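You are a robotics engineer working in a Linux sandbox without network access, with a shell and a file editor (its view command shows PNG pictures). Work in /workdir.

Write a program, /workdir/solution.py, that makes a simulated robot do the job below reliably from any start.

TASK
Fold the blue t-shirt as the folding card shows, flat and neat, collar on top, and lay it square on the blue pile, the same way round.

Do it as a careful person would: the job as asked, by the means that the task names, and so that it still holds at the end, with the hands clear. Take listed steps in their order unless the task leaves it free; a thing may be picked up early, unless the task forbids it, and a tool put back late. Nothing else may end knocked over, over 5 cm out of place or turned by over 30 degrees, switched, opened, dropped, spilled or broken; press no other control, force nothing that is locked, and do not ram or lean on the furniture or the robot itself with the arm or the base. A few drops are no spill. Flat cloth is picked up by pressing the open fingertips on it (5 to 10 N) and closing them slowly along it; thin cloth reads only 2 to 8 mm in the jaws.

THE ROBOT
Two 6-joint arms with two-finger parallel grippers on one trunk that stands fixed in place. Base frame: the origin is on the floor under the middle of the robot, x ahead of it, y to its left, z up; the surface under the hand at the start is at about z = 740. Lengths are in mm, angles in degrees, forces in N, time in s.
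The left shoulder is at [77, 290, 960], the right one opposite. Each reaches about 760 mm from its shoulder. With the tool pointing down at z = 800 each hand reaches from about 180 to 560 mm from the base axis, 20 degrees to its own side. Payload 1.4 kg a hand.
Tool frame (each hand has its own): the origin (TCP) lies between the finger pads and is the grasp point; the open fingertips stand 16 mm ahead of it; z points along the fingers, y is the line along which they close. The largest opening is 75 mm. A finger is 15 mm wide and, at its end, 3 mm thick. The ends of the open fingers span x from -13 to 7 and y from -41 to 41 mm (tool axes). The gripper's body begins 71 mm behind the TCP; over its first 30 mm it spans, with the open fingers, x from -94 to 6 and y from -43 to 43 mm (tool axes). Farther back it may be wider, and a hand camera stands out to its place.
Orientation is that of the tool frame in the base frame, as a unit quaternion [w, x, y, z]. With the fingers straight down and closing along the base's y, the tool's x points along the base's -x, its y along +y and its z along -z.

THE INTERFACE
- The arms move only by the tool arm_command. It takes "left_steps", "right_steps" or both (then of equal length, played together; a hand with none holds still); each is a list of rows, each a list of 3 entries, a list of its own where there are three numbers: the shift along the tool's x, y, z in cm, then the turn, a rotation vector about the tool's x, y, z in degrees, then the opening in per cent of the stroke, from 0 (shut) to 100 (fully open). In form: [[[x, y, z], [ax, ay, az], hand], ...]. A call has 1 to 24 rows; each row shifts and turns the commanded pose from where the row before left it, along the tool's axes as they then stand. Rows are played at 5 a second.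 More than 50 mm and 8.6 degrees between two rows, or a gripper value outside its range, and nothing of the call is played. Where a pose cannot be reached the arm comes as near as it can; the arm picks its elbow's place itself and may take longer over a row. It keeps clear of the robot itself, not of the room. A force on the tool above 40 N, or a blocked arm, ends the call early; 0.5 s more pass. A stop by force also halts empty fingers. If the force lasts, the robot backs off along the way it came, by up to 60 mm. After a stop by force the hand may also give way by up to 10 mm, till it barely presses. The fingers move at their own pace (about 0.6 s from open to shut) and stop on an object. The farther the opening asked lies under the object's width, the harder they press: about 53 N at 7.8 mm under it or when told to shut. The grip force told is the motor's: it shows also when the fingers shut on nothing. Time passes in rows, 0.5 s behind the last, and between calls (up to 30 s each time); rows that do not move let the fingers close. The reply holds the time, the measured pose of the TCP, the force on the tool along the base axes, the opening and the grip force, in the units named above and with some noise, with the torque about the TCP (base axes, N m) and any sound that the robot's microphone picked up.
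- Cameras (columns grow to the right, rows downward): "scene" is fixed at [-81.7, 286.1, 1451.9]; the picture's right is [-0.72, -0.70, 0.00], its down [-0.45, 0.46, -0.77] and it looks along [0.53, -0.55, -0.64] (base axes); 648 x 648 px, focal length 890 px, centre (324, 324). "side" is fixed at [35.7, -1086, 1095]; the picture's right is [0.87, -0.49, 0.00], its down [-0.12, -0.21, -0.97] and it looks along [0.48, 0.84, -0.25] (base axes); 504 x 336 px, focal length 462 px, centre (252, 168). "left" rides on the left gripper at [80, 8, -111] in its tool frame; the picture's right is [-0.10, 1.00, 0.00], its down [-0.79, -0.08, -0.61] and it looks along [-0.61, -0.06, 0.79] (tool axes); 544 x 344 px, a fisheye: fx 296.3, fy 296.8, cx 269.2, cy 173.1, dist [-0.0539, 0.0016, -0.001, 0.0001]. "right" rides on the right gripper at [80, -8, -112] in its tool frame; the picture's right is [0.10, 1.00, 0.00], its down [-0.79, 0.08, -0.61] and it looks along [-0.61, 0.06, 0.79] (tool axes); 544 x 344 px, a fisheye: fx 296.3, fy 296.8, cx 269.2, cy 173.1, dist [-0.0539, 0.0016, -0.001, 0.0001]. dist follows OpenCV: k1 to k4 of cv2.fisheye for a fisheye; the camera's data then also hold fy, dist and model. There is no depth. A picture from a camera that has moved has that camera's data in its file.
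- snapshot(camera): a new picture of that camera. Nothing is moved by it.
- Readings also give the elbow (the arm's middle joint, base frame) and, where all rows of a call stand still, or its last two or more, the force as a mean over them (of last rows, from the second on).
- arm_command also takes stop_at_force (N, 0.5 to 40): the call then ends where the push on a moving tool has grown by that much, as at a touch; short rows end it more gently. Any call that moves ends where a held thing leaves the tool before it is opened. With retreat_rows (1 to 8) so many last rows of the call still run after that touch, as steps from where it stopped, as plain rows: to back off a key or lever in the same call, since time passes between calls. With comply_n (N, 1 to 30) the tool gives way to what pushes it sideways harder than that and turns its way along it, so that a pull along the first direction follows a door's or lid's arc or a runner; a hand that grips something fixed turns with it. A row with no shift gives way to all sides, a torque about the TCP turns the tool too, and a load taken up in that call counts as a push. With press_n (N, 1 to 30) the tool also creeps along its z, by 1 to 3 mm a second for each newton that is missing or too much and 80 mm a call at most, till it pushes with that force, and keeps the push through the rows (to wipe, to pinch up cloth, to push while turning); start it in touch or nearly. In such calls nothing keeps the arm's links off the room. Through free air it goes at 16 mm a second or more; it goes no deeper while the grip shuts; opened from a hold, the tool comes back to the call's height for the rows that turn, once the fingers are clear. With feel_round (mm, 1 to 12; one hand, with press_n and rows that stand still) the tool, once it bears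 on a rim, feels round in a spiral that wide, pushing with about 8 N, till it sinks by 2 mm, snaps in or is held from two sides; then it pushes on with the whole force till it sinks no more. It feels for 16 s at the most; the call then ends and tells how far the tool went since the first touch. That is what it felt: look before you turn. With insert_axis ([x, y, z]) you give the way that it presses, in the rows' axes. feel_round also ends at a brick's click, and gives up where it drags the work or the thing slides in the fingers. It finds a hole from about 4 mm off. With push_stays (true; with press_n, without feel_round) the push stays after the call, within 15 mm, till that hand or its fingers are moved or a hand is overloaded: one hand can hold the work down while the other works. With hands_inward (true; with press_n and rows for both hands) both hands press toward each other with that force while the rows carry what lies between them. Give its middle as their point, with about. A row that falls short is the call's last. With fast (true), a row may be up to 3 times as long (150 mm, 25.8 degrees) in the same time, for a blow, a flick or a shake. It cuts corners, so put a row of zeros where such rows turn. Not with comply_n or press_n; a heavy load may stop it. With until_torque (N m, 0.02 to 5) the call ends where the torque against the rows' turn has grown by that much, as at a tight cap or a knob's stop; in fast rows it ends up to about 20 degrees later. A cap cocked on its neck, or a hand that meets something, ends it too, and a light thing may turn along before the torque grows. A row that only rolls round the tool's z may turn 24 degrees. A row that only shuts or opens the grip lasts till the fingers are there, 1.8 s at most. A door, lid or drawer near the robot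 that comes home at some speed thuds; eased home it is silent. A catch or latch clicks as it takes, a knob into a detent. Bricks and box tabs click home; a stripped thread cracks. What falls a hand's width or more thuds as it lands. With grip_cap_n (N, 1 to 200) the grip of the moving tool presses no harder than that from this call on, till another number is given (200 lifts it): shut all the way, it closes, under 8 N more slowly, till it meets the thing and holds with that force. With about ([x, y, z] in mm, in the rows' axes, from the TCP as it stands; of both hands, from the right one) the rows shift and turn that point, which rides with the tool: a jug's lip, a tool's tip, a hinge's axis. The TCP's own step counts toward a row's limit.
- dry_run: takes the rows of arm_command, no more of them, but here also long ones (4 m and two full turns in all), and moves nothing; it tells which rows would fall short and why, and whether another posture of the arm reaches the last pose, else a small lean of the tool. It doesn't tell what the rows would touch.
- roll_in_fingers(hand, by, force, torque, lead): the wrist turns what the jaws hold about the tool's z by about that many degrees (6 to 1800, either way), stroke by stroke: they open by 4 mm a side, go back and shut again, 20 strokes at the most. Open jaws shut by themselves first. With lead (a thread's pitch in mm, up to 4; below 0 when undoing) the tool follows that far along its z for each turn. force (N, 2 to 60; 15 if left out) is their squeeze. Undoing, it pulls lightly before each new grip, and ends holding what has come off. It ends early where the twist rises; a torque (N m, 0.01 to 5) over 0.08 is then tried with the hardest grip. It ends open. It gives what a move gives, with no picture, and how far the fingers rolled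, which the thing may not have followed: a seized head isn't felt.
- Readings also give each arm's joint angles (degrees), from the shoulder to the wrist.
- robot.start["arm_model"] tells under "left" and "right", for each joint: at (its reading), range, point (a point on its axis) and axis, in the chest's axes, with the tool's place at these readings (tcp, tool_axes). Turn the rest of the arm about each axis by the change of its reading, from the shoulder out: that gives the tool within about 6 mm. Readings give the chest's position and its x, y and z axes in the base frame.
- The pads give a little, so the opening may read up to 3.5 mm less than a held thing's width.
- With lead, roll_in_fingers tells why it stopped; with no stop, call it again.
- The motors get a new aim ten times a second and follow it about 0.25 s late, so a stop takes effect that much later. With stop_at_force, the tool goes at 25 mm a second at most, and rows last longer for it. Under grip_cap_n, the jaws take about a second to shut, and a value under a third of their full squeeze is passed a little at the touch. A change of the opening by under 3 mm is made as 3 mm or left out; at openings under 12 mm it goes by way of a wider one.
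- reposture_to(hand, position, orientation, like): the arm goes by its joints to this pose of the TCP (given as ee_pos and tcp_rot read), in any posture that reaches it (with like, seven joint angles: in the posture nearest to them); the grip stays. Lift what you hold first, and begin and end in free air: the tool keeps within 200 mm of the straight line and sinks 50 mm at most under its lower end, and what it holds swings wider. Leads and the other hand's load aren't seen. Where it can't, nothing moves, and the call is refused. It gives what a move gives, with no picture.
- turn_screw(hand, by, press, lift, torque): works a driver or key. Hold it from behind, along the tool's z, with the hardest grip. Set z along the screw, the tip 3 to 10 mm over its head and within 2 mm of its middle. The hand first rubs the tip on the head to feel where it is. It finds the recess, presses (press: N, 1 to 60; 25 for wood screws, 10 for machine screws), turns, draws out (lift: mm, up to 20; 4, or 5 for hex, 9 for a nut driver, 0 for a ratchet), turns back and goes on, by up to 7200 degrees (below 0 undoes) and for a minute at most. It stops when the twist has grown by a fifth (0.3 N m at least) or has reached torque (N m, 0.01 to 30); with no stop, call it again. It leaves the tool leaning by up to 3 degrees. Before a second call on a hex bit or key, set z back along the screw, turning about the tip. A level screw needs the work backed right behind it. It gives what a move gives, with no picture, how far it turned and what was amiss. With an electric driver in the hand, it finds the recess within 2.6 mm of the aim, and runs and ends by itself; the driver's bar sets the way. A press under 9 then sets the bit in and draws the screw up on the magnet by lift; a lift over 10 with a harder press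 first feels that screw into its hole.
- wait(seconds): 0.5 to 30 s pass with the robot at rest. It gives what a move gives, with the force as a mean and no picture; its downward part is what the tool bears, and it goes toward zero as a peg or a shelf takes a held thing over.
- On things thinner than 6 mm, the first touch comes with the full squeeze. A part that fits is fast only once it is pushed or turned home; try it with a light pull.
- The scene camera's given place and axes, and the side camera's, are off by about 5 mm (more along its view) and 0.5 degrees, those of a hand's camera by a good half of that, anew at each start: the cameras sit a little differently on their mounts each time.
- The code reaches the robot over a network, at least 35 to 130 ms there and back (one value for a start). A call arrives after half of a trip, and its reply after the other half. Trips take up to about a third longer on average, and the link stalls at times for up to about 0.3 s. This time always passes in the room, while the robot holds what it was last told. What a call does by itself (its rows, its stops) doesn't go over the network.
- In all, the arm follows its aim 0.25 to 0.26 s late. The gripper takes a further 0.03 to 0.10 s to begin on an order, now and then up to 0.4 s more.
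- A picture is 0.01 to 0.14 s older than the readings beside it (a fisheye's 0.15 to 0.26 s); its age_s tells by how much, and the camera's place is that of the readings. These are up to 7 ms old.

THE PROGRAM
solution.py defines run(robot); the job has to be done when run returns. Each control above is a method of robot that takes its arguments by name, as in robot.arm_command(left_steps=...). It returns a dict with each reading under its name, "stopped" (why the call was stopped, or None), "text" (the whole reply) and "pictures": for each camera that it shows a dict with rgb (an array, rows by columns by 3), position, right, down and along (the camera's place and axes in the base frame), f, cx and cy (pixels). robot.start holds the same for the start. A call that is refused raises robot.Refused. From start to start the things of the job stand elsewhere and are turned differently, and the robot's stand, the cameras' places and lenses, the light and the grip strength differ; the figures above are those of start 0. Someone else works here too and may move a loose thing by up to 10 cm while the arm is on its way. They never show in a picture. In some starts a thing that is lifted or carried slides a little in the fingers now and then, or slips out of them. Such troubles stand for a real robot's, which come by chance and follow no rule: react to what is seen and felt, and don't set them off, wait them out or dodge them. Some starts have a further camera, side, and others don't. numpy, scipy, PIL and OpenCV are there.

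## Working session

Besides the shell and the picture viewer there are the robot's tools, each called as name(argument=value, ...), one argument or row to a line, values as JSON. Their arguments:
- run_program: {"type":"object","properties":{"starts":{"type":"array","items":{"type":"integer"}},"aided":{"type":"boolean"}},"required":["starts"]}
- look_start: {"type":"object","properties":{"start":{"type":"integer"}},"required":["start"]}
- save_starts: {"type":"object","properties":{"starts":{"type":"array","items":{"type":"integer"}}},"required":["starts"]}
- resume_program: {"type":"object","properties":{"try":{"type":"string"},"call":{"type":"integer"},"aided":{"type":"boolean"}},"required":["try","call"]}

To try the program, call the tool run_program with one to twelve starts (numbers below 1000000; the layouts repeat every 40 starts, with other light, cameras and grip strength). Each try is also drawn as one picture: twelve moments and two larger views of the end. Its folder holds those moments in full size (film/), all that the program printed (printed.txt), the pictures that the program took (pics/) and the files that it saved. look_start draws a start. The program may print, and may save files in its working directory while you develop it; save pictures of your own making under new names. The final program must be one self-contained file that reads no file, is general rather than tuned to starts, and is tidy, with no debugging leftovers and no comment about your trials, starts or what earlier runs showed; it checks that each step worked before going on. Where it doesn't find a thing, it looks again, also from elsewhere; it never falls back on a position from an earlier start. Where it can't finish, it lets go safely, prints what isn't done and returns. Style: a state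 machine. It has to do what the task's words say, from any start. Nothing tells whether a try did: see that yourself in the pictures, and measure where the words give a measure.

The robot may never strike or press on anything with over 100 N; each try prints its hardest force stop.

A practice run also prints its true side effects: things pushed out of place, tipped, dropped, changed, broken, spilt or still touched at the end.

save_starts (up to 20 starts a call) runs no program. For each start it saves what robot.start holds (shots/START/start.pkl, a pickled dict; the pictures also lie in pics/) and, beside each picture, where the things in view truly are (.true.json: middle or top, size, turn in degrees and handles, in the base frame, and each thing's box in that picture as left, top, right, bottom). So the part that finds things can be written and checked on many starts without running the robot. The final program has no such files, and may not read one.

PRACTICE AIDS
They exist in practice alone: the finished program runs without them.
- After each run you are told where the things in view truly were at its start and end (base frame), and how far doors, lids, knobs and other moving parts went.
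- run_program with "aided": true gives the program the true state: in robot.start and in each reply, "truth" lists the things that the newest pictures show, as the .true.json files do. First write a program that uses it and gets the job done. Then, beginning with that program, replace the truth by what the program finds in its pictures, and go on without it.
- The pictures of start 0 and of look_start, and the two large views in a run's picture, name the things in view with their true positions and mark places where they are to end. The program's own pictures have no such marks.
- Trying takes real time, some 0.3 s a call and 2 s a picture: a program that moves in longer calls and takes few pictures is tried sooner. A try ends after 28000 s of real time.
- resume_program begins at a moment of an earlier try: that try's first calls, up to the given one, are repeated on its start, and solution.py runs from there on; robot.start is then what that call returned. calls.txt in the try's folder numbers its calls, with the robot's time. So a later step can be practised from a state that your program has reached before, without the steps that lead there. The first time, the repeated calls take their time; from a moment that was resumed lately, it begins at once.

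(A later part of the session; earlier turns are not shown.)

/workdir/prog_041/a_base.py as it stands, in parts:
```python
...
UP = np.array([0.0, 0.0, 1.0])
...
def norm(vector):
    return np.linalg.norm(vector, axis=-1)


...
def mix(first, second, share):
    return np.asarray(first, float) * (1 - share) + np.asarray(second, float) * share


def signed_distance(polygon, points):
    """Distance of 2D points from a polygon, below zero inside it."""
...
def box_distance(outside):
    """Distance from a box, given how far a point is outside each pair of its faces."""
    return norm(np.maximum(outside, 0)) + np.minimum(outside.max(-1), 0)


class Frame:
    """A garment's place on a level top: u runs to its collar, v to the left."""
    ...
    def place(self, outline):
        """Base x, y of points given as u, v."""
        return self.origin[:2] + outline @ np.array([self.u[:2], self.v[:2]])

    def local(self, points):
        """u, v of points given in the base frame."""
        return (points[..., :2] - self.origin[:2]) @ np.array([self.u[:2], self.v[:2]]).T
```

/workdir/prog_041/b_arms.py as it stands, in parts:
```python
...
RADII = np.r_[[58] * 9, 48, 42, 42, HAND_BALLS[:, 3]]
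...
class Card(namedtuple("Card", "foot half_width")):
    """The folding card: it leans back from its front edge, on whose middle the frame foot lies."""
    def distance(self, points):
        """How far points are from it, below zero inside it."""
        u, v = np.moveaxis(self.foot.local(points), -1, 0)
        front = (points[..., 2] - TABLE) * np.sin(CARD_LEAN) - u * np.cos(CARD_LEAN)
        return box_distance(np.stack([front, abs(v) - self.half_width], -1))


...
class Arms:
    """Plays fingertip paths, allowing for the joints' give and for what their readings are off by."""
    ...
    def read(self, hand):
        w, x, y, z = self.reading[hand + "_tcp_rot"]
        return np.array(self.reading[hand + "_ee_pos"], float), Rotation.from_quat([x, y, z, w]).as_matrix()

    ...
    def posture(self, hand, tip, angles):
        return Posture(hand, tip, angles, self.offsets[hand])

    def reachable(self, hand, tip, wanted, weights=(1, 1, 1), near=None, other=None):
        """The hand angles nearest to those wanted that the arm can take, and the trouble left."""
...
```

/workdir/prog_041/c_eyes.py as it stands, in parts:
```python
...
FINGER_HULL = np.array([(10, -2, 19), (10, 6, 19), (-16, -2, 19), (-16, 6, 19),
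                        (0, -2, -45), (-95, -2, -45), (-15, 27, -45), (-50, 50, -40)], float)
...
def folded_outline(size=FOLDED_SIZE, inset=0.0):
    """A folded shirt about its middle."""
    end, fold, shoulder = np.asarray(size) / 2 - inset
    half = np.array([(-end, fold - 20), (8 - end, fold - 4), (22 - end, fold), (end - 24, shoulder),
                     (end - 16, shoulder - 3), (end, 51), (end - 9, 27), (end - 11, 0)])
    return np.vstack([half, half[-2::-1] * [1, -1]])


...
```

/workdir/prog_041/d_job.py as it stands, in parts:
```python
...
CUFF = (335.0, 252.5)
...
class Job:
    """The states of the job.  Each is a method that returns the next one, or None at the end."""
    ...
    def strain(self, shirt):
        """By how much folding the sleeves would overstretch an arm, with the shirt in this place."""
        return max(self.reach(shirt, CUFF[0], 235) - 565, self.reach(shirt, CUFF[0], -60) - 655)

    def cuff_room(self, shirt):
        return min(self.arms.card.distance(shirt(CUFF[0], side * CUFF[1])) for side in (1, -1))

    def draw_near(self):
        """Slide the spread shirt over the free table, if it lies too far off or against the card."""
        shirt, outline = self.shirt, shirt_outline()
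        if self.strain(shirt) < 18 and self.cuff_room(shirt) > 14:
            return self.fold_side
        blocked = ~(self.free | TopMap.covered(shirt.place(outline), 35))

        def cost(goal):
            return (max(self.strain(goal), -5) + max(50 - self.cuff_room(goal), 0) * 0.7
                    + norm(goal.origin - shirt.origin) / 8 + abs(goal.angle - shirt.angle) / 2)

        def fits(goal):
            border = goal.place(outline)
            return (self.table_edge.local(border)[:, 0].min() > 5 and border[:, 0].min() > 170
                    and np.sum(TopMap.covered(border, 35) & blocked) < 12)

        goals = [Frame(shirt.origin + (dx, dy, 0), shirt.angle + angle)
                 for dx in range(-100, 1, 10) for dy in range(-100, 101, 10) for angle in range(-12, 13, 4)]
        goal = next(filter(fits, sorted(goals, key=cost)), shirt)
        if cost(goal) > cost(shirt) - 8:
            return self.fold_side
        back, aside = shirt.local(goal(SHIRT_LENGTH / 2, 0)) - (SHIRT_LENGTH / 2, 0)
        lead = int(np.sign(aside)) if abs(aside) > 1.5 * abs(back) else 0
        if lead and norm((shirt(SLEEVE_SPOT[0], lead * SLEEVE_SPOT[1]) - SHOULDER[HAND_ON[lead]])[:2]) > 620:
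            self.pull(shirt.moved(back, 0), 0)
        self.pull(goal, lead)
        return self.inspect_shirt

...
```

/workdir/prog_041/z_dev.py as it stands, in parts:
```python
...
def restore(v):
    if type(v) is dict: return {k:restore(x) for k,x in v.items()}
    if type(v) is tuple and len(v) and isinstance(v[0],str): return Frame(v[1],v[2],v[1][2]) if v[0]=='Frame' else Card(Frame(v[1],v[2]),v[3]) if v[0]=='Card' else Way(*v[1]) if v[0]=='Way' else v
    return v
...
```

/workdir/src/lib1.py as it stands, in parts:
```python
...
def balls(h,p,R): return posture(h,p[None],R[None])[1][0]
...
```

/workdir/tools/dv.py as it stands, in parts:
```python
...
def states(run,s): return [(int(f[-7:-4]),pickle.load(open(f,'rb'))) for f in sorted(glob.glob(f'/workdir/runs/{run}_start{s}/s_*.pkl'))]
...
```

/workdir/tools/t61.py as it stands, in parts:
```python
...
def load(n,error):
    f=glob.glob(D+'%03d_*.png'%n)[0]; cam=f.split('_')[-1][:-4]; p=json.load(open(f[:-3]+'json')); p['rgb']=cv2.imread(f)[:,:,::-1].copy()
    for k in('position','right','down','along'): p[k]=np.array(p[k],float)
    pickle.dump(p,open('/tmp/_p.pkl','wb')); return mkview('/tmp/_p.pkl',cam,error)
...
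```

```bash
cd /workdir; cat tools/t55.py; echo ------; cat tools/t62.py; echo -----; cat tools/mk.sh; echo ----; cat prog/z_dev.py; echo ----; cat var/v35.py; echo ---; cat var/v37.py; echo ---; cat var/v39.py; ls runs | tail -8
```

```text
import sys; sys.path.insert(0,'/workdir/tools'); from dv import *
np.set_printoptions(precision=0,suppress=True)
O=pickle.load(open('/workdir/v/cards.pkl','rb'))
class R: pass
r=R(); r.start=pickle.load(open('/workdir/shots/0/start.pkl','rb'))
class H:
    def push(s,a,b,spots,*k): s.goal=b; s.spots=spots
for l,o in sorted(O.items()):
    J=restore(states(o['run'],o['s'])[1][1]['job']); res=[]
    for card in (NO_CARD,Card(Frame(*o['card'][:2]),o['card'][2])):
        j=Job.__new__(Job); j.__dict__.update(J); j.arms=A=Arms(r); A.card=card; j.hands=H(); sh=j.shirt; t=time.time(); j.draw_near(); g=j.shirt
        A.card=Card(Frame(*o['card'][:2]),o['card'][2]); a=A.reachable('right',g(CUFF[0],-CUFF[1]+11,-8),(g.angle-15,0,0),(2,1,8))
        res.append('%s %d strain %d room %d A %s %s'%(sh.local(g.origin),g.angle-sh.angle,j.strain(g),j.cuff_room(g),a[0]-(g.angle-15,0,0),[s[0]>300 for s in j.hands.spots.values()] if g is not sh else ''))
    if g is not sh: print(l,res[0] if res[0]!=res[1] else '','->',res[1],'%.1fs'%(time.time()-t))
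------
import sys; sys.path.insert(0,'/workdir/tools'); from dv import *
import collections
T=collections.defaultdict(list)
for run in sys.argv[1:]:
  for d in sorted(glob.glob('/workdir/runs/%s_start*'%run)):
    s=int(d.split('start')[1]); st=states(run,s); t=open(d+'/log.txt').read()
    f=[x for n,x in st if x['name']=='fold_side']; dn=[x for n,x in st if x['name']=='draw_near']
    if not f or not dn: continue
    o=[]
    for x in(dn[0],f[0]):
        J=restore(x['job']); c=J['shirt'](CUFF[0],-CUFF[1]); o.append(signed_distance(J['pile'].place(folded_outline()),c[None,:2])[0])
    b=[b for b in re.split(r'^== ',t,flags=re.M) if b.startswith('fold_side')][0]
    m=re.findall(r'(?:pinch|bear) t\d+ \| r \[.*?\] A\[(.*?)\] e\[(.*?)\] r\[.*?\] F\[(.*?)\]',b)
    T[s%40].append('%s %3d>%3d A[%s] hover e[%s] F[%s] last F[%s]'%(run,o[0],o[1],*m[0],m[-1][2]))
for k in sorted(T,key=lambda k:int(T[k][-1].split('>')[1][:3]))[:16]: print('%2d'%k,T[k][-1])
-----
#!/bin/bash
# mk.sh [variant file]: dev build;  mk.sh final: the plain program
cd /workdir; if [ "$1" = final ]; then cat prog/[a-d]_*.py > solution.py; else cat prog/[a-d]_*.py prog/z_dev.py $1 > solution.py; fi; python3 -m py_compile solution.py
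----


# ======================= development wrapper =======================
import os, sys, pickle, time, traceback
np.set_printoptions(precision=1, suppress=True, linewidth=220)
LOG=open('log.txt','a') if 'runs' in os.getcwd() else sys.stdout
def log(*a): print(re.sub(r' +',' ',' '.join(str(x) for x in a).replace('. ',' ').replace('.]',']')).replace('[ ','['),file=LOG,flush=True)
START=int(re.findall(r'start(\d+)',os.getcwd())[-1]); SAVE='runs' in os.getcwd()
class Spy:
    def __init__(s,robot): s.robot=robot; s.start=robot.start; s.Refused=robot.Refused; s.n=0; s.tag='first'; s.truth={}; s.see(robot.start); s.t0=time.time(); s.time=0
    def see(s,r):
        for t in r.get('truth') or []:
            if 'neck' in t: s.truth['shirt']=t
            elif 'folded' in t['name']: s.truth[int(round((t['centre'][2]-750)/21))]=t
    def arm_command(s,**k):
        r=s.robot.arm_command(**k); s.n+=1; s.time=r['time_s']; return r
    def snapshot(s,camera,tag=None):
        r=s.robot.snapshot(camera=camera); s.n+=1; s.see(r)
        if SAVE: pickle.dump(dict(r['pictures'][camera],truth=dict(s.truth)),open('p_%s_%s_%03d.pkl'%(tag or s.tag,camera,s.n),'wb'))
        return r
def cloth_in(F,tag):
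    t=SPY.truth.get('shirt')
    if not t: return
    f=lambda p:np.r_[F.local(np.array(p,float)),p[2]-F.origin[2]].round().astype(int).tolist()
    log('  T',tag,'own',[f(p) for p in t['own_corners']],'neck',f(t['neck']),'corners',[f(p)[:2] for p in t['corners']],'top',round(t['top_z']-F.origin[2]))
def true_pile():
    t=SPY.truth.get(2); return t and Frame(t['centre'],t['yaw']+90,802)
_play=Arms.play
def play(s,aims):
    who=[f.name for f in traceback.extract_stack()[:-1] if f.name not in('move','<lambda>','play','<dictcomp>','carry','take','take_through')][-1]; hands=list(aims[0]); ok=_play(s,aims); r=s.reading
    o=' #%d %s t%.0f'%(SPY.n,who,r['time_s'])
    for h in hands:
        w=s.way[h]; f=s.felt(h); o+=' | %s %s A%s e%s r%s F%s g%.1f'%(h[0],w.tip.round(),np.round(w.angles),(f.tip-w.tip).round(),(f.angles-w.angles).round(),np.round(r[h+'_ft_force']),s.gap(h))
    log(o,'' if ok else 'CUT'); return ok
Arms.play=play
_cmd=Spy.arm_command
def cmd(s,**k):
    r=_cmd(s,**k)
    for l in r['text'].split('\n'):
        if 'out of reach' in l or l.startswith('stopped'): log('  !',l[:200])
    return r
Spy.arm_command=cmd
_shift=Hands.edge_shift
def shift(s,hand,*a):
    tag=SPY.tag; SPY.tag='hover'; v=_shift(s,hand,*a); SPY.tag=tag; log('  shift',hand,v); return v
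Hands.edge_shift=shift
_search=TopMap.search
def search(s,*a):
    f,sc=_search(s,*a); log('  search',f.origin[:2],round(f.angle),'%.2f'%sc); return f,sc
TopMap.search=search
def hanging(s,tag):
    SPY.snapshot('scene',tag); P=true_pile()
    if P: cloth_in(P,tag); log('  tips',[np.r_[P.local(s.arms.felt(h).tip),s.arms.felt(h).tip[2]-802].round() for h in HANDS])
_take=Job.take_through
def take(s,poses):
    ok=_take(s,poses)
    if SPY.tag=='lay_on_pile': hanging(s,'lay'); log('  landing',s.pile.local(s.top.origin))
    if SPY.tag=='carry_to_pile': hanging(s,'hang')
    return ok
Job.take_through=take
def report(job,name):
    if name=='survey': log('  errors',*job.eyes.error.values(),'edge',job.table_edge and (job.table_edge.origin[:2],job.table_edge.angle),'strain',job.shirt and round(job.strain(job.shirt)),'card',job.arms.card.foot.origin[:2],job.arms.card.foot.angle,job.arms.card.half_width,job.shirt and round(job.cuff_room(job.shirt)))
    if name in('survey','inspect_shirt') and job.shirt: log('  shirt',job.shirt.origin[:2],round(job.shirt.angle,1),job.folded,job.widths,getattr(job,'stray',None)); cloth_in(job.shirt,name)
    if name=='inspect_bundle': log('  bundle',job.bundle.origin[:2],round(job.bundle.angle,1),job.size); cloth_in(job.bundle,name)
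    P=true_pile()
    if name in('survey','find_pile') and job.pile: log('  pile',job.pile.origin[:2],round(job.pile.angle,1),'ERR',P and (P.local(job.pile.origin),round(job.pile.angle-P.angle,1)))
    if name=='inspect_pile' and job.top: log('  print',job.pile.local(job.top.origin).round(),round(job.top.angle-job.pile.angle,1),'neck',job.pile.local(job.top(110,0)).round(),'over',*OVER[-1:])
    if name=='inspect_pile' and P: cloth_in(P,'FINAL'); log('  piles',[(SPY.truth[k]['centre'],SPY.truth[k]['yaw']) for k in(2,1,0) if k in SPY.truth])
OVER=[]; _over=overhangs
def overhangs(*a):
    r=_over(*a); OVER.append(np.round(r)); return r
RESUME=None; STOP=None
def variant(): pass
def run(robot):
    global SPY
    SPY=Spy(robot); job=Job(SPY); name='survey'; variant()
    if RESUME:
        run_,call=RESUME[START]; d=pickle.load(open('/workdir/runs/%s_start%d/s_%03d.pkl'%(run_,START,call),'rb')); SPY.n=call; SPY.truth=d['truth']; name=d['name']
        for o,k in((job,'job'),(job.arms,'arms'),(job.eyes,'eyes')): o.__dict__.update(restore(d[k]))
    try:
        while name:
            if SAVE: pickle.dump(dict(name=name,truth=SPY.truth,job=store(job,'arms','eyes','hands','hold'),arms=store(job.arms,'robot'),eyes=store(job.eyes,'robot','arms')),open('s_%03d.pkl'%SPY.n,'wb'))
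            SPY.tag=name; log('==',name,'call',SPY.n,'t%.0f real%.0f'%(SPY.time,time.time()-SPY.t0)); nxt=getattr(job,name)(); report(job,name)
            name=nxt and nxt.__name__
            if STOP and name in STOP.split(): break
    except (GiveUp,robot.Refused) as reason: log('GIVEUP',reason); job.hands.let_go()
    except Exception: log('CRASH',traceback.format_exc())
    job.arms.travel({hand:job.arms.parked(hand) for hand in HANDS}); log('END t%.0f real%.0f'%(SPY.time,time.time()-SPY.t0),job.left_to_do)
    for c in('scene','side'):
        if c in robot.start['pictures']: SPY.snapshot(c,'end')
def store(o,*skip):
    f=lambda v:('Frame',v.origin,v.angle) if isinstance(v,Frame) else ('Card',v.foot.origin,v.foot.angle,v.half_width) if isinstance(v,Card) else ('Way',tuple(v)) if isinstance(v,Way) else {k:f(x) for k,x in v.items()} if type(v) is dict else v
    return {k:f(v) for k,v in o.__dict__.items() if k not in skip}
def restore(v):
    if type(v) is dict: return {k:restore(x) for k,x in v.items()}
    if type(v) is tuple and len(v) and isinstance(v[0],str): return Frame(v[1],v[2],v[1][2]) if v[0]=='Frame' else Card(Frame(v[1],v[2]),v[3]) if v[0]=='Card' else Way(*v[1]) if v[0]=='Way' else v
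    return v
_pinch=Hands.pinch
def pinch(s,grips,stuff,*a):
    _let=s.let_go
    def shots():
        if len(grips)>1:
            for h in grips: SPY.snapshot(h,'held')
    s.let_go=lambda *a:(shots(),_let(*a))
    try: r=_pinch(s,grips,stuff,*a)
    finally: del s.let_go
    if r: shots()
    return r
Hands.pinch=pinch
----
def variant(): log('VARIANT',0)
---
STOP='inspect_bundle'
def variant(): log('VARIANT',0)
---
STOP='inspect_bundle'; RESUME={1002:('042',47)}
def variant(): log('VARIANT',0)
041_start1007
041_start1008
041_start1009
041_start1010
041_start1011
041_start1012
042_start1002
043_start1002
```

```bash
cd /workdir; cat prog/c_eyes.py
```

```text
# --------------------------------------------------------------------------
# Seeing: outlines of blue cloth against the wooden top
# --------------------------------------------------------------------------

# Half of the spread shirt: u from the hem, v from its middle.
HALF_SHIRT = np.array([(0, 166.5), (265, 167), (251, 206), (254, 211), (341, 256), (348, 253), (378, 208),
                       (402, 167), (418, 125), (428, 96), (437, 70), (451, 54), (440, 32), (435, 0)], float)
SHIRT_LENGTH = 451.0
FOLDED_SIZE = np.array([218.0, 172.0, 183.0])    # length, width at the fold, width at the shoulders
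PILE_HEIGHT = 63.0
PRINT_HEIGHT = 20.0                              # of a folded shirt's top over what it lies on
# Corners of a hull round one finger, in tool axes, y counted from its pad.
FINGER_HULL = np.array([(10, -2, 19), (10, 6, 19), (-16, -2, 19), (-16, 6, 19),
                        (0, -2, -45), (-95, -2, -45), (-15, 27, -45), (-50, 50, -40)], float)

MAP_STEP = 4.0
MAP_CELLS = np.stack(np.meshgrid(np.arange(100, 960, MAP_STEP), np.arange(-760, 760, MAP_STEP), indexing="ij"), -1)


def shirt_outline(folded=(), left=(92, 92), right=(92, 92)):
    """The shirt with the named sides folded in, to these half widths at hem and shoulder."""
    halves = []
    for side, (hem, shoulder) in ((1, left), (-1, right)):
        half = np.vstack([(0, hem), (428, shoulder), HALF_SHIRT[-3:]]) if side in folded else HALF_SHIRT
        halves.append(half * [1, side])
    return np.vstack([halves[0], halves[1][-2::-1]])


def shirt_solid(frame, folded=(), left=(92, 92), right=(92, 92)):
    """Level sections through the shirt; a folded side is a round loop."""
    sections = [(frame.place(shirt_outline(folded, np.subtract(left, 3), np.subtract(right, 3))), TABLE + height)
                for height in (1, 5)]
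    for side in folded:
        hem, shoulder = left if side > 0 else right
        for inset, height in ((0, 10), (4, 18)):
            flap = np.array([(2, 40), (2, hem - inset), (420, shoulder - inset), (420, 40)]) * [1, side]
            sections.append((frame.place(flap), TABLE + height))
    return sections


def folded_outline(size=FOLDED_SIZE, inset=0.0):
    """A folded shirt about its middle."""
    end, fold, shoulder = np.asarray(size) / 2 - inset
    half = np.array([(-end, fold - 20), (8 - end, fold - 4), (22 - end, fold), (end - 24, shoulder),
                     (end - 16, shoulder - 3), (end, 51), (end - 9, 27), (end - 11, 0)])
    return np.vstack([half, half[-2::-1] * [1, -1]])


def bundle_solid(frame, size):
    return [(frame.place(folded_outline(size, inset)), frame.origin[2] + height)
            for inset, height in ((2, 4), (0, 13), (7, 25))]


def pile_solid(frame):
    return [(frame.place(folded_outline(FOLDED_SIZE, 1)), TABLE + height) for height in (7, PILE_HEIGHT - 6)]


class View:
    """A picture: where its camera stands, and which of its pixels are cloth or wood."""

    def __init__(self, camera, picture, pivot, pivot_axes, levers=np.zeros((6, 0)), fingers=()):
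        self.camera, self.lens, self.pivot, self.pivot_axes = camera, picture, pivot, pivot_axes
        self.levers = np.c_[levers, np.eye(6)]
        self.origin = np.array(picture["position"], float)
        self.axes = np.array([picture["right"], picture["down"], picture["along"]], float)
        image = cv2.GaussianBlur(picture["rgb"].astype(np.float32), (0, 0), 0.8) + 4
        red, green, blue = cv2.split(image)
        hue = np.log(blue / red)
        self.cloth = ((hue > 0.2) & (blue > 22)).astype(np.uint8)
        self.wood = ((hue < -0.55) & (red > 1.08 * green)).astype(np.uint8)
        self.white = ((hue > -0.45) & (red > 1.9 * np.median(np.r_[red[self.cloth > 0], 60]))).astype(np.uint8)
        self.shown = np.ones_like(self.cloth)
        for finger in fingers:
            hull = cv2.convexHull(np.round(self.pixels(pivot + finger @ pivot_axes.T)).astype(np.int32))
            for mask in (self.cloth, self.wood, self.white, self.shown):
                cv2.fillConvexPoly(mask, hull, 0)
        self.rim = self.directions(self.rim_pixels(blue - red))

    def rim_pixels(self, blueness):
        """Where cloth borders on wood, to a fraction of a pixel."""
        def level(mask):
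            core = cv2.erode(mask, np.ones((3, 3))).astype(np.float32)
            return cv2.blur(blueness * core, (11, 11)) / (cv2.blur(core, (11, 11)) + 1e-6)

        border = (cv2.dilate(self.cloth, np.ones((7, 7))) & cv2.dilate(self.wood, np.ones((7, 7)))) > 0
        excess = blueness - (level(self.cloth) + level(self.wood)) / 2
        here, found = excess[:-1, :-1], []
        for there, step in ((excess[1:, :-1], (0, 1)), (excess[:-1, 1:], (1, 0))):
            row, column = np.nonzero((here * there < 0) & border[:-1, :-1] & (abs(here - there) > 3))
            found.append(np.c_[column, row] + np.outer(here[row, column] / (here - there)[row, column], step))
        return np.vstack(found)

    def intrinsics(self):
        lens = self.lens
        return np.array([lens["f"], lens.get("fy", lens["f"])]), np.array([lens["cx"], lens["cy"]])

    def distortion(self, angle):
        return 1 + np.polyval(np.r_[self.lens["dist"][::-1], 0], angle ** 2)

    def directions(self, pixels):
        """Lines of sight through pixels, in the camera's axes."""
        focal, centre = self.intrinsics()
        flat = (pixels - centre) / focal
        if self.lens.get("model") != "fisheye":
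            return unit(np.c_[flat, np.ones(len(flat))])
        angle = radius = norm(flat)
        for _ in range(6):
            angle = radius / self.distortion(angle)
        return np.c_[unit(flat) * np.sin(angle)[:, None], np.cos(angle)]

    def pixels(self, points):
        local = (points - self.origin) @ self.axes.T
        angle = np.minimum(np.arctan2(norm(local[..., :2]), local[..., 2]), 1.4)
        radius = angle * self.distortion(angle) if self.lens.get("model") == "fisheye" else np.tan(angle)
        focal, centre = self.intrinsics()
        return (centre + focal * unit(local[..., :2]) * radius[..., None]).astype(np.float32)

    def sample(self, mask, cells, level):
        """A mask's values at the places x, y on a level; zero outside the picture."""
        pixels = self.pixels(np.dstack([cells, np.full(cells.shape[:2], level)]))
        return cv2.remap(mask, pixels[..., 0], pixels[..., 1], cv2.INTER_NEAREST) > 0

    def corrected(self, error):
        """Origin and axes after an error: joint offsets, if any, then a turn about the pivot and a shift."""
        error = self.levers[:, -len(error):] @ error
        spin = turn(self.pivot_axes @ error[:3])
        return self.pivot + spin @ (self.origin - self.pivot) + self.pivot_axes @ error[3:], self.axes @ spin.T

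    def correct(self, error):
        self.origin, self.axes = self.corrected(error)

    def on_level(self, directions, level, error=np.zeros(6)):
        """Where lines of sight meet a level."""
        origin, axes = self.corrected(error)
        rays = directions @ axes
        return origin[:2] + rays[:, :2] * ((level - origin[2]) / np.minimum(rays[:, 2], -1e-3))[:, None]


class TopMap:
    """What the views show on a level, seen from above.  Wood in any one view is bare table."""

    def __init__(self, views, level=TABLE + 3):
        self.wood = np.any([view.sample(view.wood, MAP_CELLS, level) for view in views], 0)
        self.cloth = np.any([view.sample(view.cloth, MAP_CELLS, level) for view in views], 0) & ~self.wood

    @staticmethod
    def covered(polygon, margin=0.0):
        """The cells under a polygon and within a margin of it."""
        mask = np.zeros(MAP_CELLS.shape[:2], np.uint8)
        cv2.fillPoly(mask, [np.round((polygon - MAP_CELLS[0, 0])[:, ::-1] / MAP_STEP).astype(np.int32)], 1)
        return cv2.distanceTransform(1 - mask, cv2.DIST_L2, 5) * MAP_STEP <= margin

    def search(self, outline, angles, allowed):
        """The frame in which an outline best covers cloth with wood around it, and how well (up to 1)."""
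        evidence = self.cloth.astype(np.float32) - self.wood
        size = int((norm(outline).max() + 45) / MAP_STEP)
        cells = np.stack(np.meshgrid(*[np.arange(-size, size + 1) * MAP_STEP] * 2, indexing="ij"), -1)
        best = None, -np.inf
        for angle in angles:
            mask = np.zeros(cells.shape[:2], np.uint8)
            corners = Frame((0, 0), angle).place(outline)[:, ::-1] / MAP_STEP + size
            cv2.fillPoly(mask, [np.round(corners).astype(np.int32)], 1)
            ring = (cv2.distanceTransform(1 - mask, cv2.DIST_L2, 5) * MAP_STEP <= 40) & (mask == 0)
            kernel = (mask / mask.sum() - ring / ring.sum()).astype(np.float32) / 2
            score = np.where(allowed, cv2.filter2D(evidence, -1, kernel, borderType=cv2.BORDER_CONSTANT), -1)
            cell = np.unravel_index(score.argmax(), score.shape)
            if score[cell] > best[1]:
                best = Frame(MAP_CELLS[cell], angle), score[cell]
        return best


def front_edge(mask):
    """A frame on the straight front edge of a patch of the map, with u pointing into the patch."""
    mask = cv2.morphologyEx(np.uint8(mask), cv2.MORPH_OPEN, np.ones((3, 3))) > 0
    columns = np.nonzero(mask.any(0))[0]
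    fronts = MAP_CELLS[mask.argmax(0)[columns], columns]
    best = None, -1
    for angle in np.arange(-25, 25.1, 0.5):
        depth = fronts @ toward(angle)[:2]
        support = np.sum(depth < depth.min() + 7)
        if support > best[1]:
            best = Frame(toward(angle) * (depth.min() + 3), angle), support
    return best[0]


def find_card(views, allowed):
    """The folding card, a large pale thing that stands on the table."""
    pale = np.any([view.sample(view.white, MAP_CELLS, TABLE) for view in views], 0)
    pale = cv2.morphologyEx(np.uint8(pale & allowed), cv2.MORPH_CLOSE, np.ones((7, 7)))
    patch = cv2.connectedComponents(cv2.morphologyEx(pale, cv2.MORPH_OPEN, np.ones((3, 3))))[1]
    areas = np.bincount(patch[patch > 0], minlength=1) * MAP_STEP ** 2
    if areas.max() < 150 ** 2:
        return NO_CARD
    card = patch == areas.argmax()
    edge = front_edge(card)
    u, v = edge.local(MAP_CELLS[card]).T
    left, right = v[u < 16].max(), v[u < 16].min()
    return Card(edge.moved(0, (left + right) / 2), (left - right) / 2 + MAP_STEP)


def find_print(view, pile, height):
    """u, v and turn of the print on the pile's top shirt, at this height over it; None if there is none."""
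    steps = np.arange(-120.0, 121.0, 1.5)
    cells = pile.place(np.stack(np.meshgrid(steps, steps), -1))
    cloth, white, shown = (view.sample(mask, cells, pile.origin[2] + height)
                           for mask in (view.cloth, view.white, view.shown))
    shirt = cv2.morphologyEx(np.uint8(cloth & ~white), cv2.MORPH_CLOSE, np.ones((15, 15)))
    printed = white & (cv2.erode(shirt | ~shown, np.ones((7, 7))) > 0)
    if printed.sum() < 250:
        return None
    patch = cv2.connectedComponents(cv2.dilate(np.uint8(printed), np.ones((11, 11))))[1]
    points = cells[printed & (patch == np.bincount(patch[printed]).argmax())]

    def line_contrast(angle):
        counts = np.bincount((pile.moved(0, 0, angle).local(points)[:, 0] / 3 + 60).astype(int))
        return np.sum(np.diff(counts) ** 2) + np.sum(counts ** 2)

    frame = pile.moved(0, 0, max(range(-25, 26), key=line_contrast))
    middle = frame(*np.percentile(frame.local(points), (1, 99), 0).mean(0))
    return np.r_[pile.local(middle), frame.angle - pile.angle]


def overhangs(views, pile):
    """How far cloth stands out over the pile's left and right shoulder and its near end; nan where not seen."""
    views = sorted(views, key=lambda view: -pile.local(view.origin)[1])
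    left, right = (pile.local(view.on_level(view.rim, pile.origin[2] - 6)) for view in (views[0], views[-1]))
    found = []
    for out, along, first, last, edge in ((left[:, 1], left[:, 0], 35, 92, 92), (-right[:, 1], right[:, 0], 35, 92, 92),
                                          (*(np.vstack([left, right]) * (-1, 1)).T, -40, 40, 117)):
        beyond = out[(along > first) & (along < last) & (abs(out - edge - 20) < 55)] - edge
        found.append(np.percentile(beyond, 80) if len(beyond) > 5 else np.nan)
    return found


STEADY_VIEW = {"hand": (0.7, 0.7, 0.7, 2.5, 2.5, 2), "fixed": (0.15, 0.15, 0.15, 1.5, 1.5, 1.5)}
UNKNOWN_VIEW = {"hand": (0.7, 0.5, 0.5, 1.4, 1.6, 3.2, 0.3, 0.3, 0.3, 2.5, 2.5, 2.5), "fixed": (0.4, 0.4, 0.4, 4, 4, 4)}
USUAL_HAND_ERROR = (0, 0.4, 0, 0.25, 0, 0, 0, -0.65, 0, 2.8, 0, -6)    # from the sag of arm and camera


def fit_solid(views, model, spread, view_spread=STEADY_VIEW, gates=(32, 18, 10), trust=1.3):
    """Fit a solid to the rims in the views.

    model(x) gives the solid's sections as (polygon, level); x starts at zero and is expected within
    spread.  Each camera may be off by view_spread; trust (per mm) weighs a view's misses against that.
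    Gives x and the cameras' errors.
    """
    cameras = sorted({view.camera for view in views})
    spreads = [spread] + [view_spread["hand" if name in HANDS else "fixed"] for name in cameras]
    scale = np.concatenate(spreads)

    def errors(x):
        return dict(zip(cameras, np.split(x, np.cumsum(list(map(len, spreads))))[1:]))

    def misses(x, rims):
        sections, error = model(x[:len(spread)]), errors(x)
        return [np.min([signed_distance(polygon, view.on_level(rim, level, error[view.camera]))
                        for polygon, level in sections], 0) for view, rim in zip(views, rims)]

    x = np.zeros(len(scale))
    near = [view.rim[abs(miss) < 2 * gates[0]] for view, miss in zip(views, misses(x, [v.rim for v in views]))]
    near = [rim[::len(rim) // 160 + 1] for rim in near]
    for gate in gates:
        rims = [rim[abs(miss) < gate] for rim, miss in zip(near, misses(x, near))]

        def residuals(x):
            return np.concatenate([3 * trust * soften(miss / 3) / np.sqrt(max(len(miss), 60))
                                   for miss in misses(x, rims)] + [x / scale])

        x = least_squares(residuals, x, x_scale=scale, max_nfev=12).x
    return x[:len(spread)], errors(x)


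def soften(residual):
    """Residuals whose squares grow only linearly far out, so that stray points count less."""
    return residual / (1 + residual ** 2) ** 0.25


class Eyes:
    """Takes pictures and keeps what is known of the cameras' errors."""

    def __init__(self, robot, arms):
        self.robot, self.arms = robot, arms
        self.error = {**{hand: np.array(USUAL_HAND_ERROR, float) for hand in HANDS}, "scene": np.zeros(6)}

    def view(self, camera):
        picture = self.robot.snapshot(camera=camera)["pictures"][camera]
        if camera in HANDS:
            finger = FINGER_HULL + (0, self.arms.gap(camera) / 2, 0)
            view = View(camera, picture, *self.arms.read(camera), self.arms.levers(camera),
                        (finger, finger * [1, -1, 1]))
        else:
            view = View(camera, picture, np.array(picture["position"], float), np.eye(3))
        view.correct(self.error[camera])
        return view

    def learn(self, views, errors):
        """Keep the errors found; the arms allow for their joints' offsets from now on."""
        for view in views:
            view.correct(errors[view.camera])
        for camera, error in errors.items():
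            self.error[camera] = self.error[camera] + error
            if camera in HANDS:
                self.arms.offsets[camera] = self.error[camera][:6]

    def side_views(self, middle):
        """Pictures from both hands, turned to look at a place from its left and its right."""
        x, y = np.clip(middle[0] - 40, 340, 420), np.clip(middle[1], -120, 120)
        self.arms.travel({hand: Way(np.array([x, y + 260 * SIDE[hand], TABLE + 170]), (-90 * SIDE[hand], 22, 0), OPEN)
                          for hand in HANDS})
        self.arms.move({hand: [self.arms.way[hand]] * 2 for hand in HANDS})
        return [self.view(hand) for hand in HANDS]

    def overview(self, near_edge, middle, height=200.0):
        """Pictures from both hands, held over the near edge of something, and of the scene."""
        x, y = np.clip(near_edge + 20, 240, 470), np.clip(middle, -120, 120)
        self.arms.travel({hand: Way(np.array([x, y + 135 * SIDE[hand], TABLE + height]), (0, 0, 0), OPEN)
                          for hand in HANDS})
        return [self.view(camera) for camera in self.error]
```

```bash
cd /workdir; cat tools/dv.py; cat > tools/t63.py <<'EOF'
import sys; sys.path.insert(0,'/workdir/tools'); from dv import *
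np.set_printoptions(precision=0,suppress=True)
O=pickle.load(open('/workdir/v/cards.pkl','rb'))
class R: pass
r=R(); r.start=pickle.load(open('/workdir/shots/0/start.pkl','rb'))
class H:
    def push(s,a,b,spots,*k): s.goal=b; s.spots=spots
for l,o in sorted(O.items()):
    J=restore(states(o['run'],o['s'])[1][1]['job']); res=[]
    card=Card(Frame(*o['card'][:2]),o['card'][2])
    j=Job.__new__(Job); j.__dict__.update(J); j.arms=A=Arms(r); A.card=card; j.hands=H(); sh=j.shirt; j.draw_near(); g=j.shirt
    pd=lambda g:[signed_distance(j.pile.place(folded_outline()),g(CUFF[0],s*CUFF[1])[None,:2])[0] for s in (1,-1)]
    if g is not sh or min(pd(g))<130: print('%2d'%l,'shirt',sh.origin[:2],round(sh.angle),'pile',j.pile.origin[:2],round(j.pile.angle),'| move %s %d strain %d>%d card %d>%d pile %s>%s'%(sh.local(g.origin),g.angle-sh.angle,j.strain(sh),j.strain(g),min(card.distance(sh(CUFF[0],s*CUFF[1])) for s in(1,-1)),min(card.distance(g(CUFF[0],s*CUFF[1])) for s in(1,-1)),np.round(pd(sh)),np.round(pd(g))))
EOF
python3 tools/t63.py | tee v/t63_before.txt
```

```text
# helpers to rebuild Views from a dev run
import sys,time; sys.path.insert(0,'/workdir/tools'); from common import *
exec(''.join(open(f'/workdir/prog/{n}.py').read() for n in('a_base','b_arms','c_eyes','d_job')))
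_z=open('/workdir/prog/z_dev.py').read(); exec(_z[_z.index('def restore'):])
def states(run,s): return [(int(f[-7:-4]),pickle.load(open(f,'rb'))) for f in sorted(glob.glob(f'/workdir/runs/{run}_start{s}/s_*.pkl'))]
def pics(run,s,a=0,b=999): return [(int(f[-7:-4]),f.split('_')[-2],f) for f in sorted(glob.glob(f'/workdir/runs/{run}_start{s}/p_*.pkl'),key=lambda f:f[-7:]) if a<int(f[-7:-4])<=b]
def levers(h,tcp,R):
    J=Posture(h,tcp+R@FINGERTIP,hand_angles(R),np.zeros(6)).jacobian(); return np.vstack([R.T@J[3:],R.T@np.radians(J[:3])])
def mkview(f,cam,error):
    p=pickle.load(open(f,'rb'))
    if cam in HANDS:
        sg=SIDE[cam]; M=np.array([[-.10*sg,1,0],[-.79,-.08*sg,-.61],[-.61,-.06*sg,.79]]); R=Rotation.from_matrix(np.array([p['right'],p['down'],p['along']]).T@M).as_matrix(); piv=p['position']-R@np.array([80,8*sg,-111.5]),R
    else: piv=np.array(p['position']),np.eye(3)
    fg=FINGER_HULL+(0,75/2,0); v=View(cam,p,*piv,levers(cam,*piv) if cam in HANDS else np.zeros((6,0)),(fg,fg*[1,-1,1]) if cam in HANDS else ()); v.correct(error[cam]); return v
COL={'left':(0,0,255),'right':(0,200,0),'scene':(255,0,255)}
def plan(views,F,level,polys=(),R=(-40,490,-280,280),k=1.):
    im=np.full((int((R[1]-R[0])*k),int((R[3]-R[2])*k),3),255,np.uint8); px=lambda q:np.c_[(R[3]-q[:,1])*k,(R[1]-q[:,0])*k].round().astype(np.int32)
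    for p in polys: cv2.polylines(im,[px(F.local(p))],1,(170,170,170))
    for v in views:
        for x,y in px(F.local(v.on_level(v.rim,level))):
            if 0<=y<im.shape[0] and 0<=x<im.shape[1]: im[y,x]=COL[v.camera]
    t=views[0].lens.get('truth',{}).get('shirt')
    if t:
        for p in px(F.local(np.array(t['corners']+[t['neck']]))): cv2.drawMarker(im,tuple(map(int,p)),(0,0,0),cv2.MARKER_CROSS,7)
    return im
def shot(v,H):
    im=v.lens['rgb'][:,:,::-1]; im=im[::-1,::-1] if v.camera in HANDS else im
    return cv2.resize(np.ascontiguousarray(im),(im.shape[1]*H//im.shape[0],H),interpolation=cv2.INTER_AREA)
def grid(rows,out):
    rows=[np.hstack([np.pad(i,((0,max(j.shape[0] for j in r)-i.shape[0]),(0,0),(0,0))) for i in r]) for r in rows]; w=max(r.shape[1] for r in rows)
    cv2.imwrite(out,np.vstack([np.pad(r,((0,0),(0,w-r.shape[1]),(0,0))) for r in rows]))
def overlay(v,pts,H=344,gain=True):
    im=v.lens['rgb'][:,:,::-1].astype(np.float32); im=np.ascontiguousarray(np.clip(im*(min(2.5,200/np.percentile(im.max(2),85)) if gain else 1),0,255).astype(np.uint8))
    c=dict(v.lens,position=v.origin,right=v.axes[0],down=v.axes[1],along=v.axes[2])
    for u in proj(c,pts):
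        if abs(u).max()<2000: cv2.circle(im,tuple(int(round(x)) for x in u),1,(0,255,255),-1)
    if len(v.rim):
        for u in proj(c,v.origin+v.rim@v.axes*100).round().astype(int):
            if 0<=u[1]<im.shape[0] and 0<=u[0]<im.shape[1]: im[u[1],u[0]]=(0,0,255)
    im=im[::-1,::-1] if v.camera in HANDS else im
    return cv2.resize(np.ascontiguousarray(im),(im.shape[1]*H//im.shape[0],H),interpolation=cv2.INTER_AREA)
def dense(poly,z,step=10):
    return np.array([np.r_[mix(a,b,s),z] for a,b in zip(poly,np.roll(poly,-1,0)) for s in shares(int(norm(b-a)/step)+1)])
 1 shirt [333. 160.] 2 pile [ 440. -338.] -3 | move [-63. -98.] -8 strain 149>16 card 71>140 pile [686. 220.]>[535.  49.]
 2 shirt [334. 103.] -2 pile [ 473. -284.] 3 | move [-69. -23.] 4 strain 104>48 card 101>139 pile [545. 101.]>[535.  56.]
 5 shirt [298.  69.] 7 pile [ 403. -339.] -5 | move [-71.  -2.] -8 strain 77>-4 card 32>57 pile [623. 195.]>[564.  79.]
 6 shirt [251.  26.] 11 pile [ 347. -438.] -2 | move [-22.  -6.] -4 strain 23>-6 card 140>103 pile [695. 270.]>[665. 221.]
 8 shirt [278.  83.] 4 pile [ 359. -334.] 9 | move [-53. -46.] 0 strain 64>-6 card 38>51 pile [611. 210.]>[551. 141.]
 9 shirt [223.  28.] -13 pile [ 332. -475.] 2 | move [0. 0.] 0 strain -9>-9 card 156>156 pile [609. 112.]>[609. 112.]
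12 shirt [262.  49.] 2 pile [ 365. -388.] 11 | move [-30.  -9.] 0 strain 24>-5 card 40>67 pile [613. 187.]>[597. 156.]
13 shirt [230.  66.] -6 pile [ 382. -392.] -19 | move [0. 0.] 0 strain -11>-11 card 143>143 pile [618. 124.]>[618. 124.]
14 shirt [292. -18.] 15 pile [ 350. -379.] -2 | move [-58.  16.] -12 strain 68>-30 card 42>58 pile [614. 265.]>[555. 141.]
15 shirt [232. 170.] -5 pile [ 331. -320.] -24 | move [-35. -54.] 0 strain 58>-5 card 91>101 pile [666. 184.]>[604. 120.]
18 shirt [263.  13.] -4 pile [ 360. -383.] 2 | move [0. 0.] 0 strain -5>-5 card 81>81 pile [557. 129.]>[557. 129.]
21 shirt [300.   0.] 5 pile [ 448. -416.] 12 | move [-42. -16.] 0 strain 38>-4 card 89>76 pile [600. 163.]>[575. 119.]
22 shirt [235. -32.] 13 pile [ 357. -453.] -20 | move [-8. 53.] 0 strain 0>-4 card 1>53 pile [662. 243.]>[705. 274.]
26 shirt [202. 116.] 6 pile [ 312. -303.] 4 | move [-15. -49.] 0 strain 37>-5 card 133>83 pile [617. 192.]>[566. 160.]
27 shirt [251.  -9.] -2 pile [ 348. -357.] -7 | move [0. 0.] 0 strain -8>-8 card 44>44 pile [532. 126.]>[532. 126.]
31 shirt [294. 121.] 1 pile [ 424. -312.] 29 | move [-52. -79.] 0 strain 93>4 card 106>49 pile [593. 166.]>[503.  90.]
32 shirt [309.  39.] 8 pile [ 415. -296.] -20 | move [-58.  18.] -8 strain 69>8 card 49>31 pile [569. 162.]>[530.  63.]
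33 shirt [211. 121.] 11 pile [ 313. -327.] 5 | move [-37. -33.] -8 strain 63>-9 card 156>84 pile [670. 256.]>[591. 154.]
35 shirt [317.  97.] -2 pile [ 379. -278.] 1 | move [-68. -72.] 4 strain 87>0 card 63>101 pile [559. 167.]>[489. 105.]
37 shirt [272.  57.] 5 pile [ 385. -375.] 2 | move [-42. -27.] 0 strain 45>-4 card 76>53 pile [628. 191.]>[592. 141.]
```

```bash
cd /workdir; python3 - <<'EOF'
import re
p='prog/d_job.py'; s=open(p).read()
s=s.replace('''        return min(self.arms.card.distance(shirt(CUFF[0], side * CUFF[1])) for side in (1, -1))
''','''        """How far the cuffs lie from the card, and from the pile."""
        cuffs = np.array([shirt(CUFF[0], side * CUFF[1]) for side in (1, -1)])
        return np.array([self.arms.card.distance(cuffs).min(),
                         signed_distance(self.pile.place(folded_outline()), cuffs[:, :2]).min()])
''')
s=s.replace("if self.strain(shirt) < 18 and self.cuff_room(shirt) > 14:","if self.strain(shirt) < 18 and np.all(self.cuff_room(shirt) > (14, 80)):")
s=s.replace("max(50 - self.cuff_room(goal), 0) * 0.7","np.maximum((50, 95) - self.cuff_room(goal), 0) @ (0.7, 1.5)")
open(p,'w').write(s)
p='prog/z_dev.py'; s=open(p).read()
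s=s.replace("job.shirt and round(job.cuff_room(job.shirt))","job.shirt and job.pile and np.round(job.cuff_room(job.shirt))")
open(p,'w').write(s)
EOF
python3 tools/t63.py > v/t63_after.txt; diff v/t63_before.txt v/t63_after.txt; python3 tools/t62.py 040 039 036 042 2>&1 | head -12
```

```text
1,3c1,3
<  1 shirt [333. 160.] 2 pile [ 440. -338.] -3 | move [-63. -98.] -8 strain 149>16 card 71>140 pile [686. 220.]>[535.  49.]
<  2 shirt [334. 103.] -2 pile [ 473. -284.] 3 | move [-69. -23.] 4 strain 104>48 card 101>139 pile [545. 101.]>[535.  56.]
<  5 shirt [298.  69.] 7 pile [ 403. -339.] -5 | move [-71.  -2.] -8 strain 77>-4 card 32>57 pile [623. 195.]>[564.  79.]
---
>  1 shirt [333. 160.] 2 pile [ 440. -338.] -3 | move [-83. -98.] 0 strain 149>23 card 71>131 pile [686. 220.]>[576.  92.]
>  2 shirt [334. 103.] -2 pile [ 473. -284.] 3 | move [-47. -82.] 12 strain 104>48 card 101>97 pile [545. 101.]>[517.  96.]
>  5 shirt [298.  69.] 7 pile [ 403. -339.] -5 | move [-77.  29.] -8 strain 77>7 card 32>66 pile [623. 195.]>[592.  98.]
17c17
< 32 shirt [309.  39.] 8 pile [ 415. -296.] -20 | move [-58.  18.] -8 strain 69>8 card 49>31 pile [569. 162.]>[530.  63.]
---
> 32 shirt [309.  39.] 8 pile [ 415. -296.] -20 | move [-38.  15.] -4 strain 69>34 card 49>46 pile [569. 162.]>[552. 107.]
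 1 036 221> 39 A[-31 10 0] hover e[3 1 15] F[-10 -1 5] last F[5 -1 8]
32 039 160> 62 A[-20 25 0] hover e[-3 -3 -2] F[-0 0 2] last F[-5 -3 8]
 2 042 101> 82 A[-8 30 0] hover e[2 1 -3] F[-3 0 0] last F[-8 -4 7]
31 036 166> 86 A[-14 14 0] hover e[-3 2 -5] F[-6 -0 -1] last F[2 -1 9]
 5 039 193>105 A[-13 15 0] hover e[-2 -2 -7] F[0 -1 1] last F[-9 -3 6]
15 036 182>112 A[-27 0 0] hover e[-5 -1 -4] F[0 0 2] last F[-6 -3 8]
 8 040 209>119 A[-14 11 0] hover e[-2 -1 -2] F[-0 0 1] last F[6 -1 9]
33 036 254>149 A[-11 5 0] hover e[-2 -3 -4] F[0 0 2] last F[-4 -3 8]
26 036 192>157 A[-11 10 0] hover e[-2 0 -3] F[-8 -1 0] last F[0 -2 9]
12 040 185>159 A[-12 14 0] hover e[-4 0 -5] F[-7 -1 0] last F[-8 -2 8]
14 039 266>161 A[-6 17 0] hover e[1 -2 -4] F[1 1 1] last F[-8 -4 5]
22 039 243>297 A[1 54 -3] hover e[1 1 1] F[-1 -1 1] last F[-7 -3 7]
```

```bash
cd /workdir; cat > tools/t64.py <<'EOF'
import sys; sys.path.insert(0,'/workdir/tools'); from dv import *
np.set_printoptions(precision=0,suppress=True)
O=pickle.load(open('/workdir/v/cards.pkl','rb'))
class R: pass
r=R(); r.start=pickle.load(open('/workdir/shots/0/start.pkl','rb'))
class H:
    def push(s,a,b,spots,*k): s.goal=b; s.spots=spots
def clear(j,g):
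    A=j.arms; tip=g(CUFF[0],-CUFF[1]+4,-1); a=A.reachable('right',g(CUFF[0],-CUFF[1]+11,-8),(g.angle-15,0,0),(2,1,8))[0]; out=[a-(g.angle,0,0)]
    box=lambda p:box_distance(np.c_[abs(j.pile.local(p))-(114.5,94.5),p[:,2]-802])
    for h,gap in((24,75),(0,34)):
        P=A.posture('right',tip+h*UP,a); d=box(P.balls[0])-RADII
        f=FINGER_HULL+(0,gap/2,0); f=np.vstack([f,f*[1,-1,1]]); f=np.vstack([mix(f[i],f[k],s) for b in(0,8) for i in range(b,b+8) for k in range(b,i) for s in(0,.25,.5,.75,1)]); df=box(P.tcp[0]+f@P.axes[0].T)
        out.append('ball %d (#%d) finger %d'%(d.min(),d.argmin()-12,df.min()))
    return out
for l,o in sorted(O.items()):
    J=restore(states(o['run'],o['s'])[1][1]['job']); res=[]
    card=Card(Frame(*o['card'][:2]),o['card'][2])
    j=Job.__new__(Job); j.__dict__.update(J); j.arms=A=Arms(r); A.card=card; j.hands=H(); sh=j.shirt; j.draw_near(); g=j.shirt
    c=clear(j,g)
    if j.cuff_room(g)[1]<135: print('%2d'%l,'cuff',j.pile.local(g(CUFF[0],-CUFF[1])),j.cuff_room(g),'strain %d'%j.strain(g),*c)
EOF
python3 tools/t64.py; echo; sed -i 's/@ (0.7, 1.5)/@ (0.7, 0.0)/' prog/d_job.py; python3 tools/t64.py | egrep '^ ?(1|2|5|32) '; sed -i 's/@ (0.7, 0.0)/@ (0.7, 1.5)/' prog/d_job.py
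```

```text
 1 cuff [146. 164.] [131.  92.] strain 23 [-15.  18.   0.] ball 50 (#11) finger 23 ball 40 (#11) finger 35
 2 cuff [191. 105.] [97. 96.] strain 48 [-12.  32.   0.] ball 13 (#0) finger 41 ball 4 (#0) finger 42
 5 cuff [129. 180.] [67. 98.] strain 7 [-15.   8.   0.] ball 51 (#11) finger 27 ball 44 (#11) finger 40
 9 cuff [165. 175.] [157. 112.] strain -9 [-15.   0.   0.] ball 64 (#11) finger 40 ball 59 (#11) finger 55
13 cuff [ 91. 215.] [144. 124.] strain -11 [-15.   4.   0.] ball 74 (#11) finger 45 ball 70 (#11) finger 59
15 cuff [ 93. 212.] [102. 120.] strain -5 [-15.   0.   0.] ball 75 (#11) finger 49 ball 71 (#11) finger 64
18 cuff [223. 112.] [ 82. 129.] strain -5 [-15.  11.   0.] ball 68 (#0) finger 84 ball 51 (#0) finger 92
21 cuff [201. 138.] [ 76. 119.] strain -4 [-15.  20.   0.] ball 65 (#9) finger 59 ball 51 (#9) finger 65
27 cuff [219. 114.] [ 45. 126.] strain -8 [-18.  39.   0.] ball 31 (#0) finger 59 ball 28 (#9) finger 65
31 cuff [193.  18.] [50. 90.] strain 4 [-15.  15.   0.] ball 37 (#0) finger 38 ball 13 (#0) finger 49
32 cuff [153. 177.] [ 46. 107.] strain 34 [-20.  40.   0.] ball 50 (#9) finger 28 ball 38 (#9) finger 40
35 cuff [213.  61.] [102. 105.] strain 0 [-15.  15.   0.] ball 37 (#0) finger 75 ball 13 (#0) finger 79

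 1 cuff [132. 118.] [141.  49.] strain 16 [-15.  12.   0.] ball 30 (#11) finger -4 ball 17 (#11) finger 3
 2 cuff [141. 118.] [140.  56.] strain 48 [-15.  24.   0.] ball 30 (#11) finger 0 ball 14 (#11) finger 3
 5 cuff [141. 151.] [57. 79.] strain -4 [-15.  14.   0.] ball 42 (#11) finger 14 ball 32 (#9) finger 24
32 cuff [126. 142.] [32. 63.] strain 8 [-16.  26.   0.] ball 29 (#11) finger 2 ball 12 (#11) finger 6
```

```bash
cd /workdir; sed -n 1,34p runs/041_start1002/calls.txt | cut -c1-220; cat runs/041_start1002/printed.txt; python3 - <<'EOF'
import re,glob,numpy as np
E=[];Rr=[]
for f in glob.glob('/workdir/runs/040_start*/log.txt'):
    for l in open(f):
        if ' travel ' in l:
            for m in re.finditer(r'e\[(.*?)\] r\[(.*?)\]',l):
                E.append([float(x) for x in m[1].split()]); Rr.append([float(x) for x in m[2].split()])
E=np.array(E);Rr=np.array(Rr); print(len(E),E.mean(0),E.std(0),np.percentile(np.linalg.norm(E,axis=1),(50,90,99,100)),Rr.mean(0),Rr.std(0))
EOF
```

```text
1 1.7 s arm_command
2 1.8 s snapshot
3 1.9 s snapshot
4 2.0 s snapshot
5 10.7 s arm_command
6 11.7 s arm_command
7 11.8 s snapshot
8 11.8 s snapshot
9 19.5 s arm_command
10 20.6 s arm_command
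11 21.6 s arm_command
12 23.1 s arm_command
13 25.9 s arm_command
14 26.7 s arm_command
15 28.1 s arm_command
16 31.7 s arm_command
17 31.8 s snapshot
18 31.8 s snapshot
19 31.9 s snapshot
20 37.9 s arm_command
21 39.2 s arm_command
22 39.3 s snapshot
23 40.9 s arm_command
24 42.4 s arm_command
25 44.0 s arm_command
26 45.7 s arm_command
27 48.3 s arm_command
28 52.7 s arm_command
29 55.0 s arm_command
30 58.7 s arm_command
31 58.8 s snapshot
32 58.9 s snapshot
33 58.9 s snapshot
34 64.9 s arm_command
Stopping: could not fold the hem up
Not done: fold the hem up; lay the shirt on the pile
533 [-1.18198874  0.10506567 -1.59849906] [2.01930044 1.83263941 2.27230607] [3.60555128 6.164414   8.24819652 9.05538514] [-0.02814259 -0.33208255 -0.00375235] [0.47166994 0.60053352 0.55805965]
```

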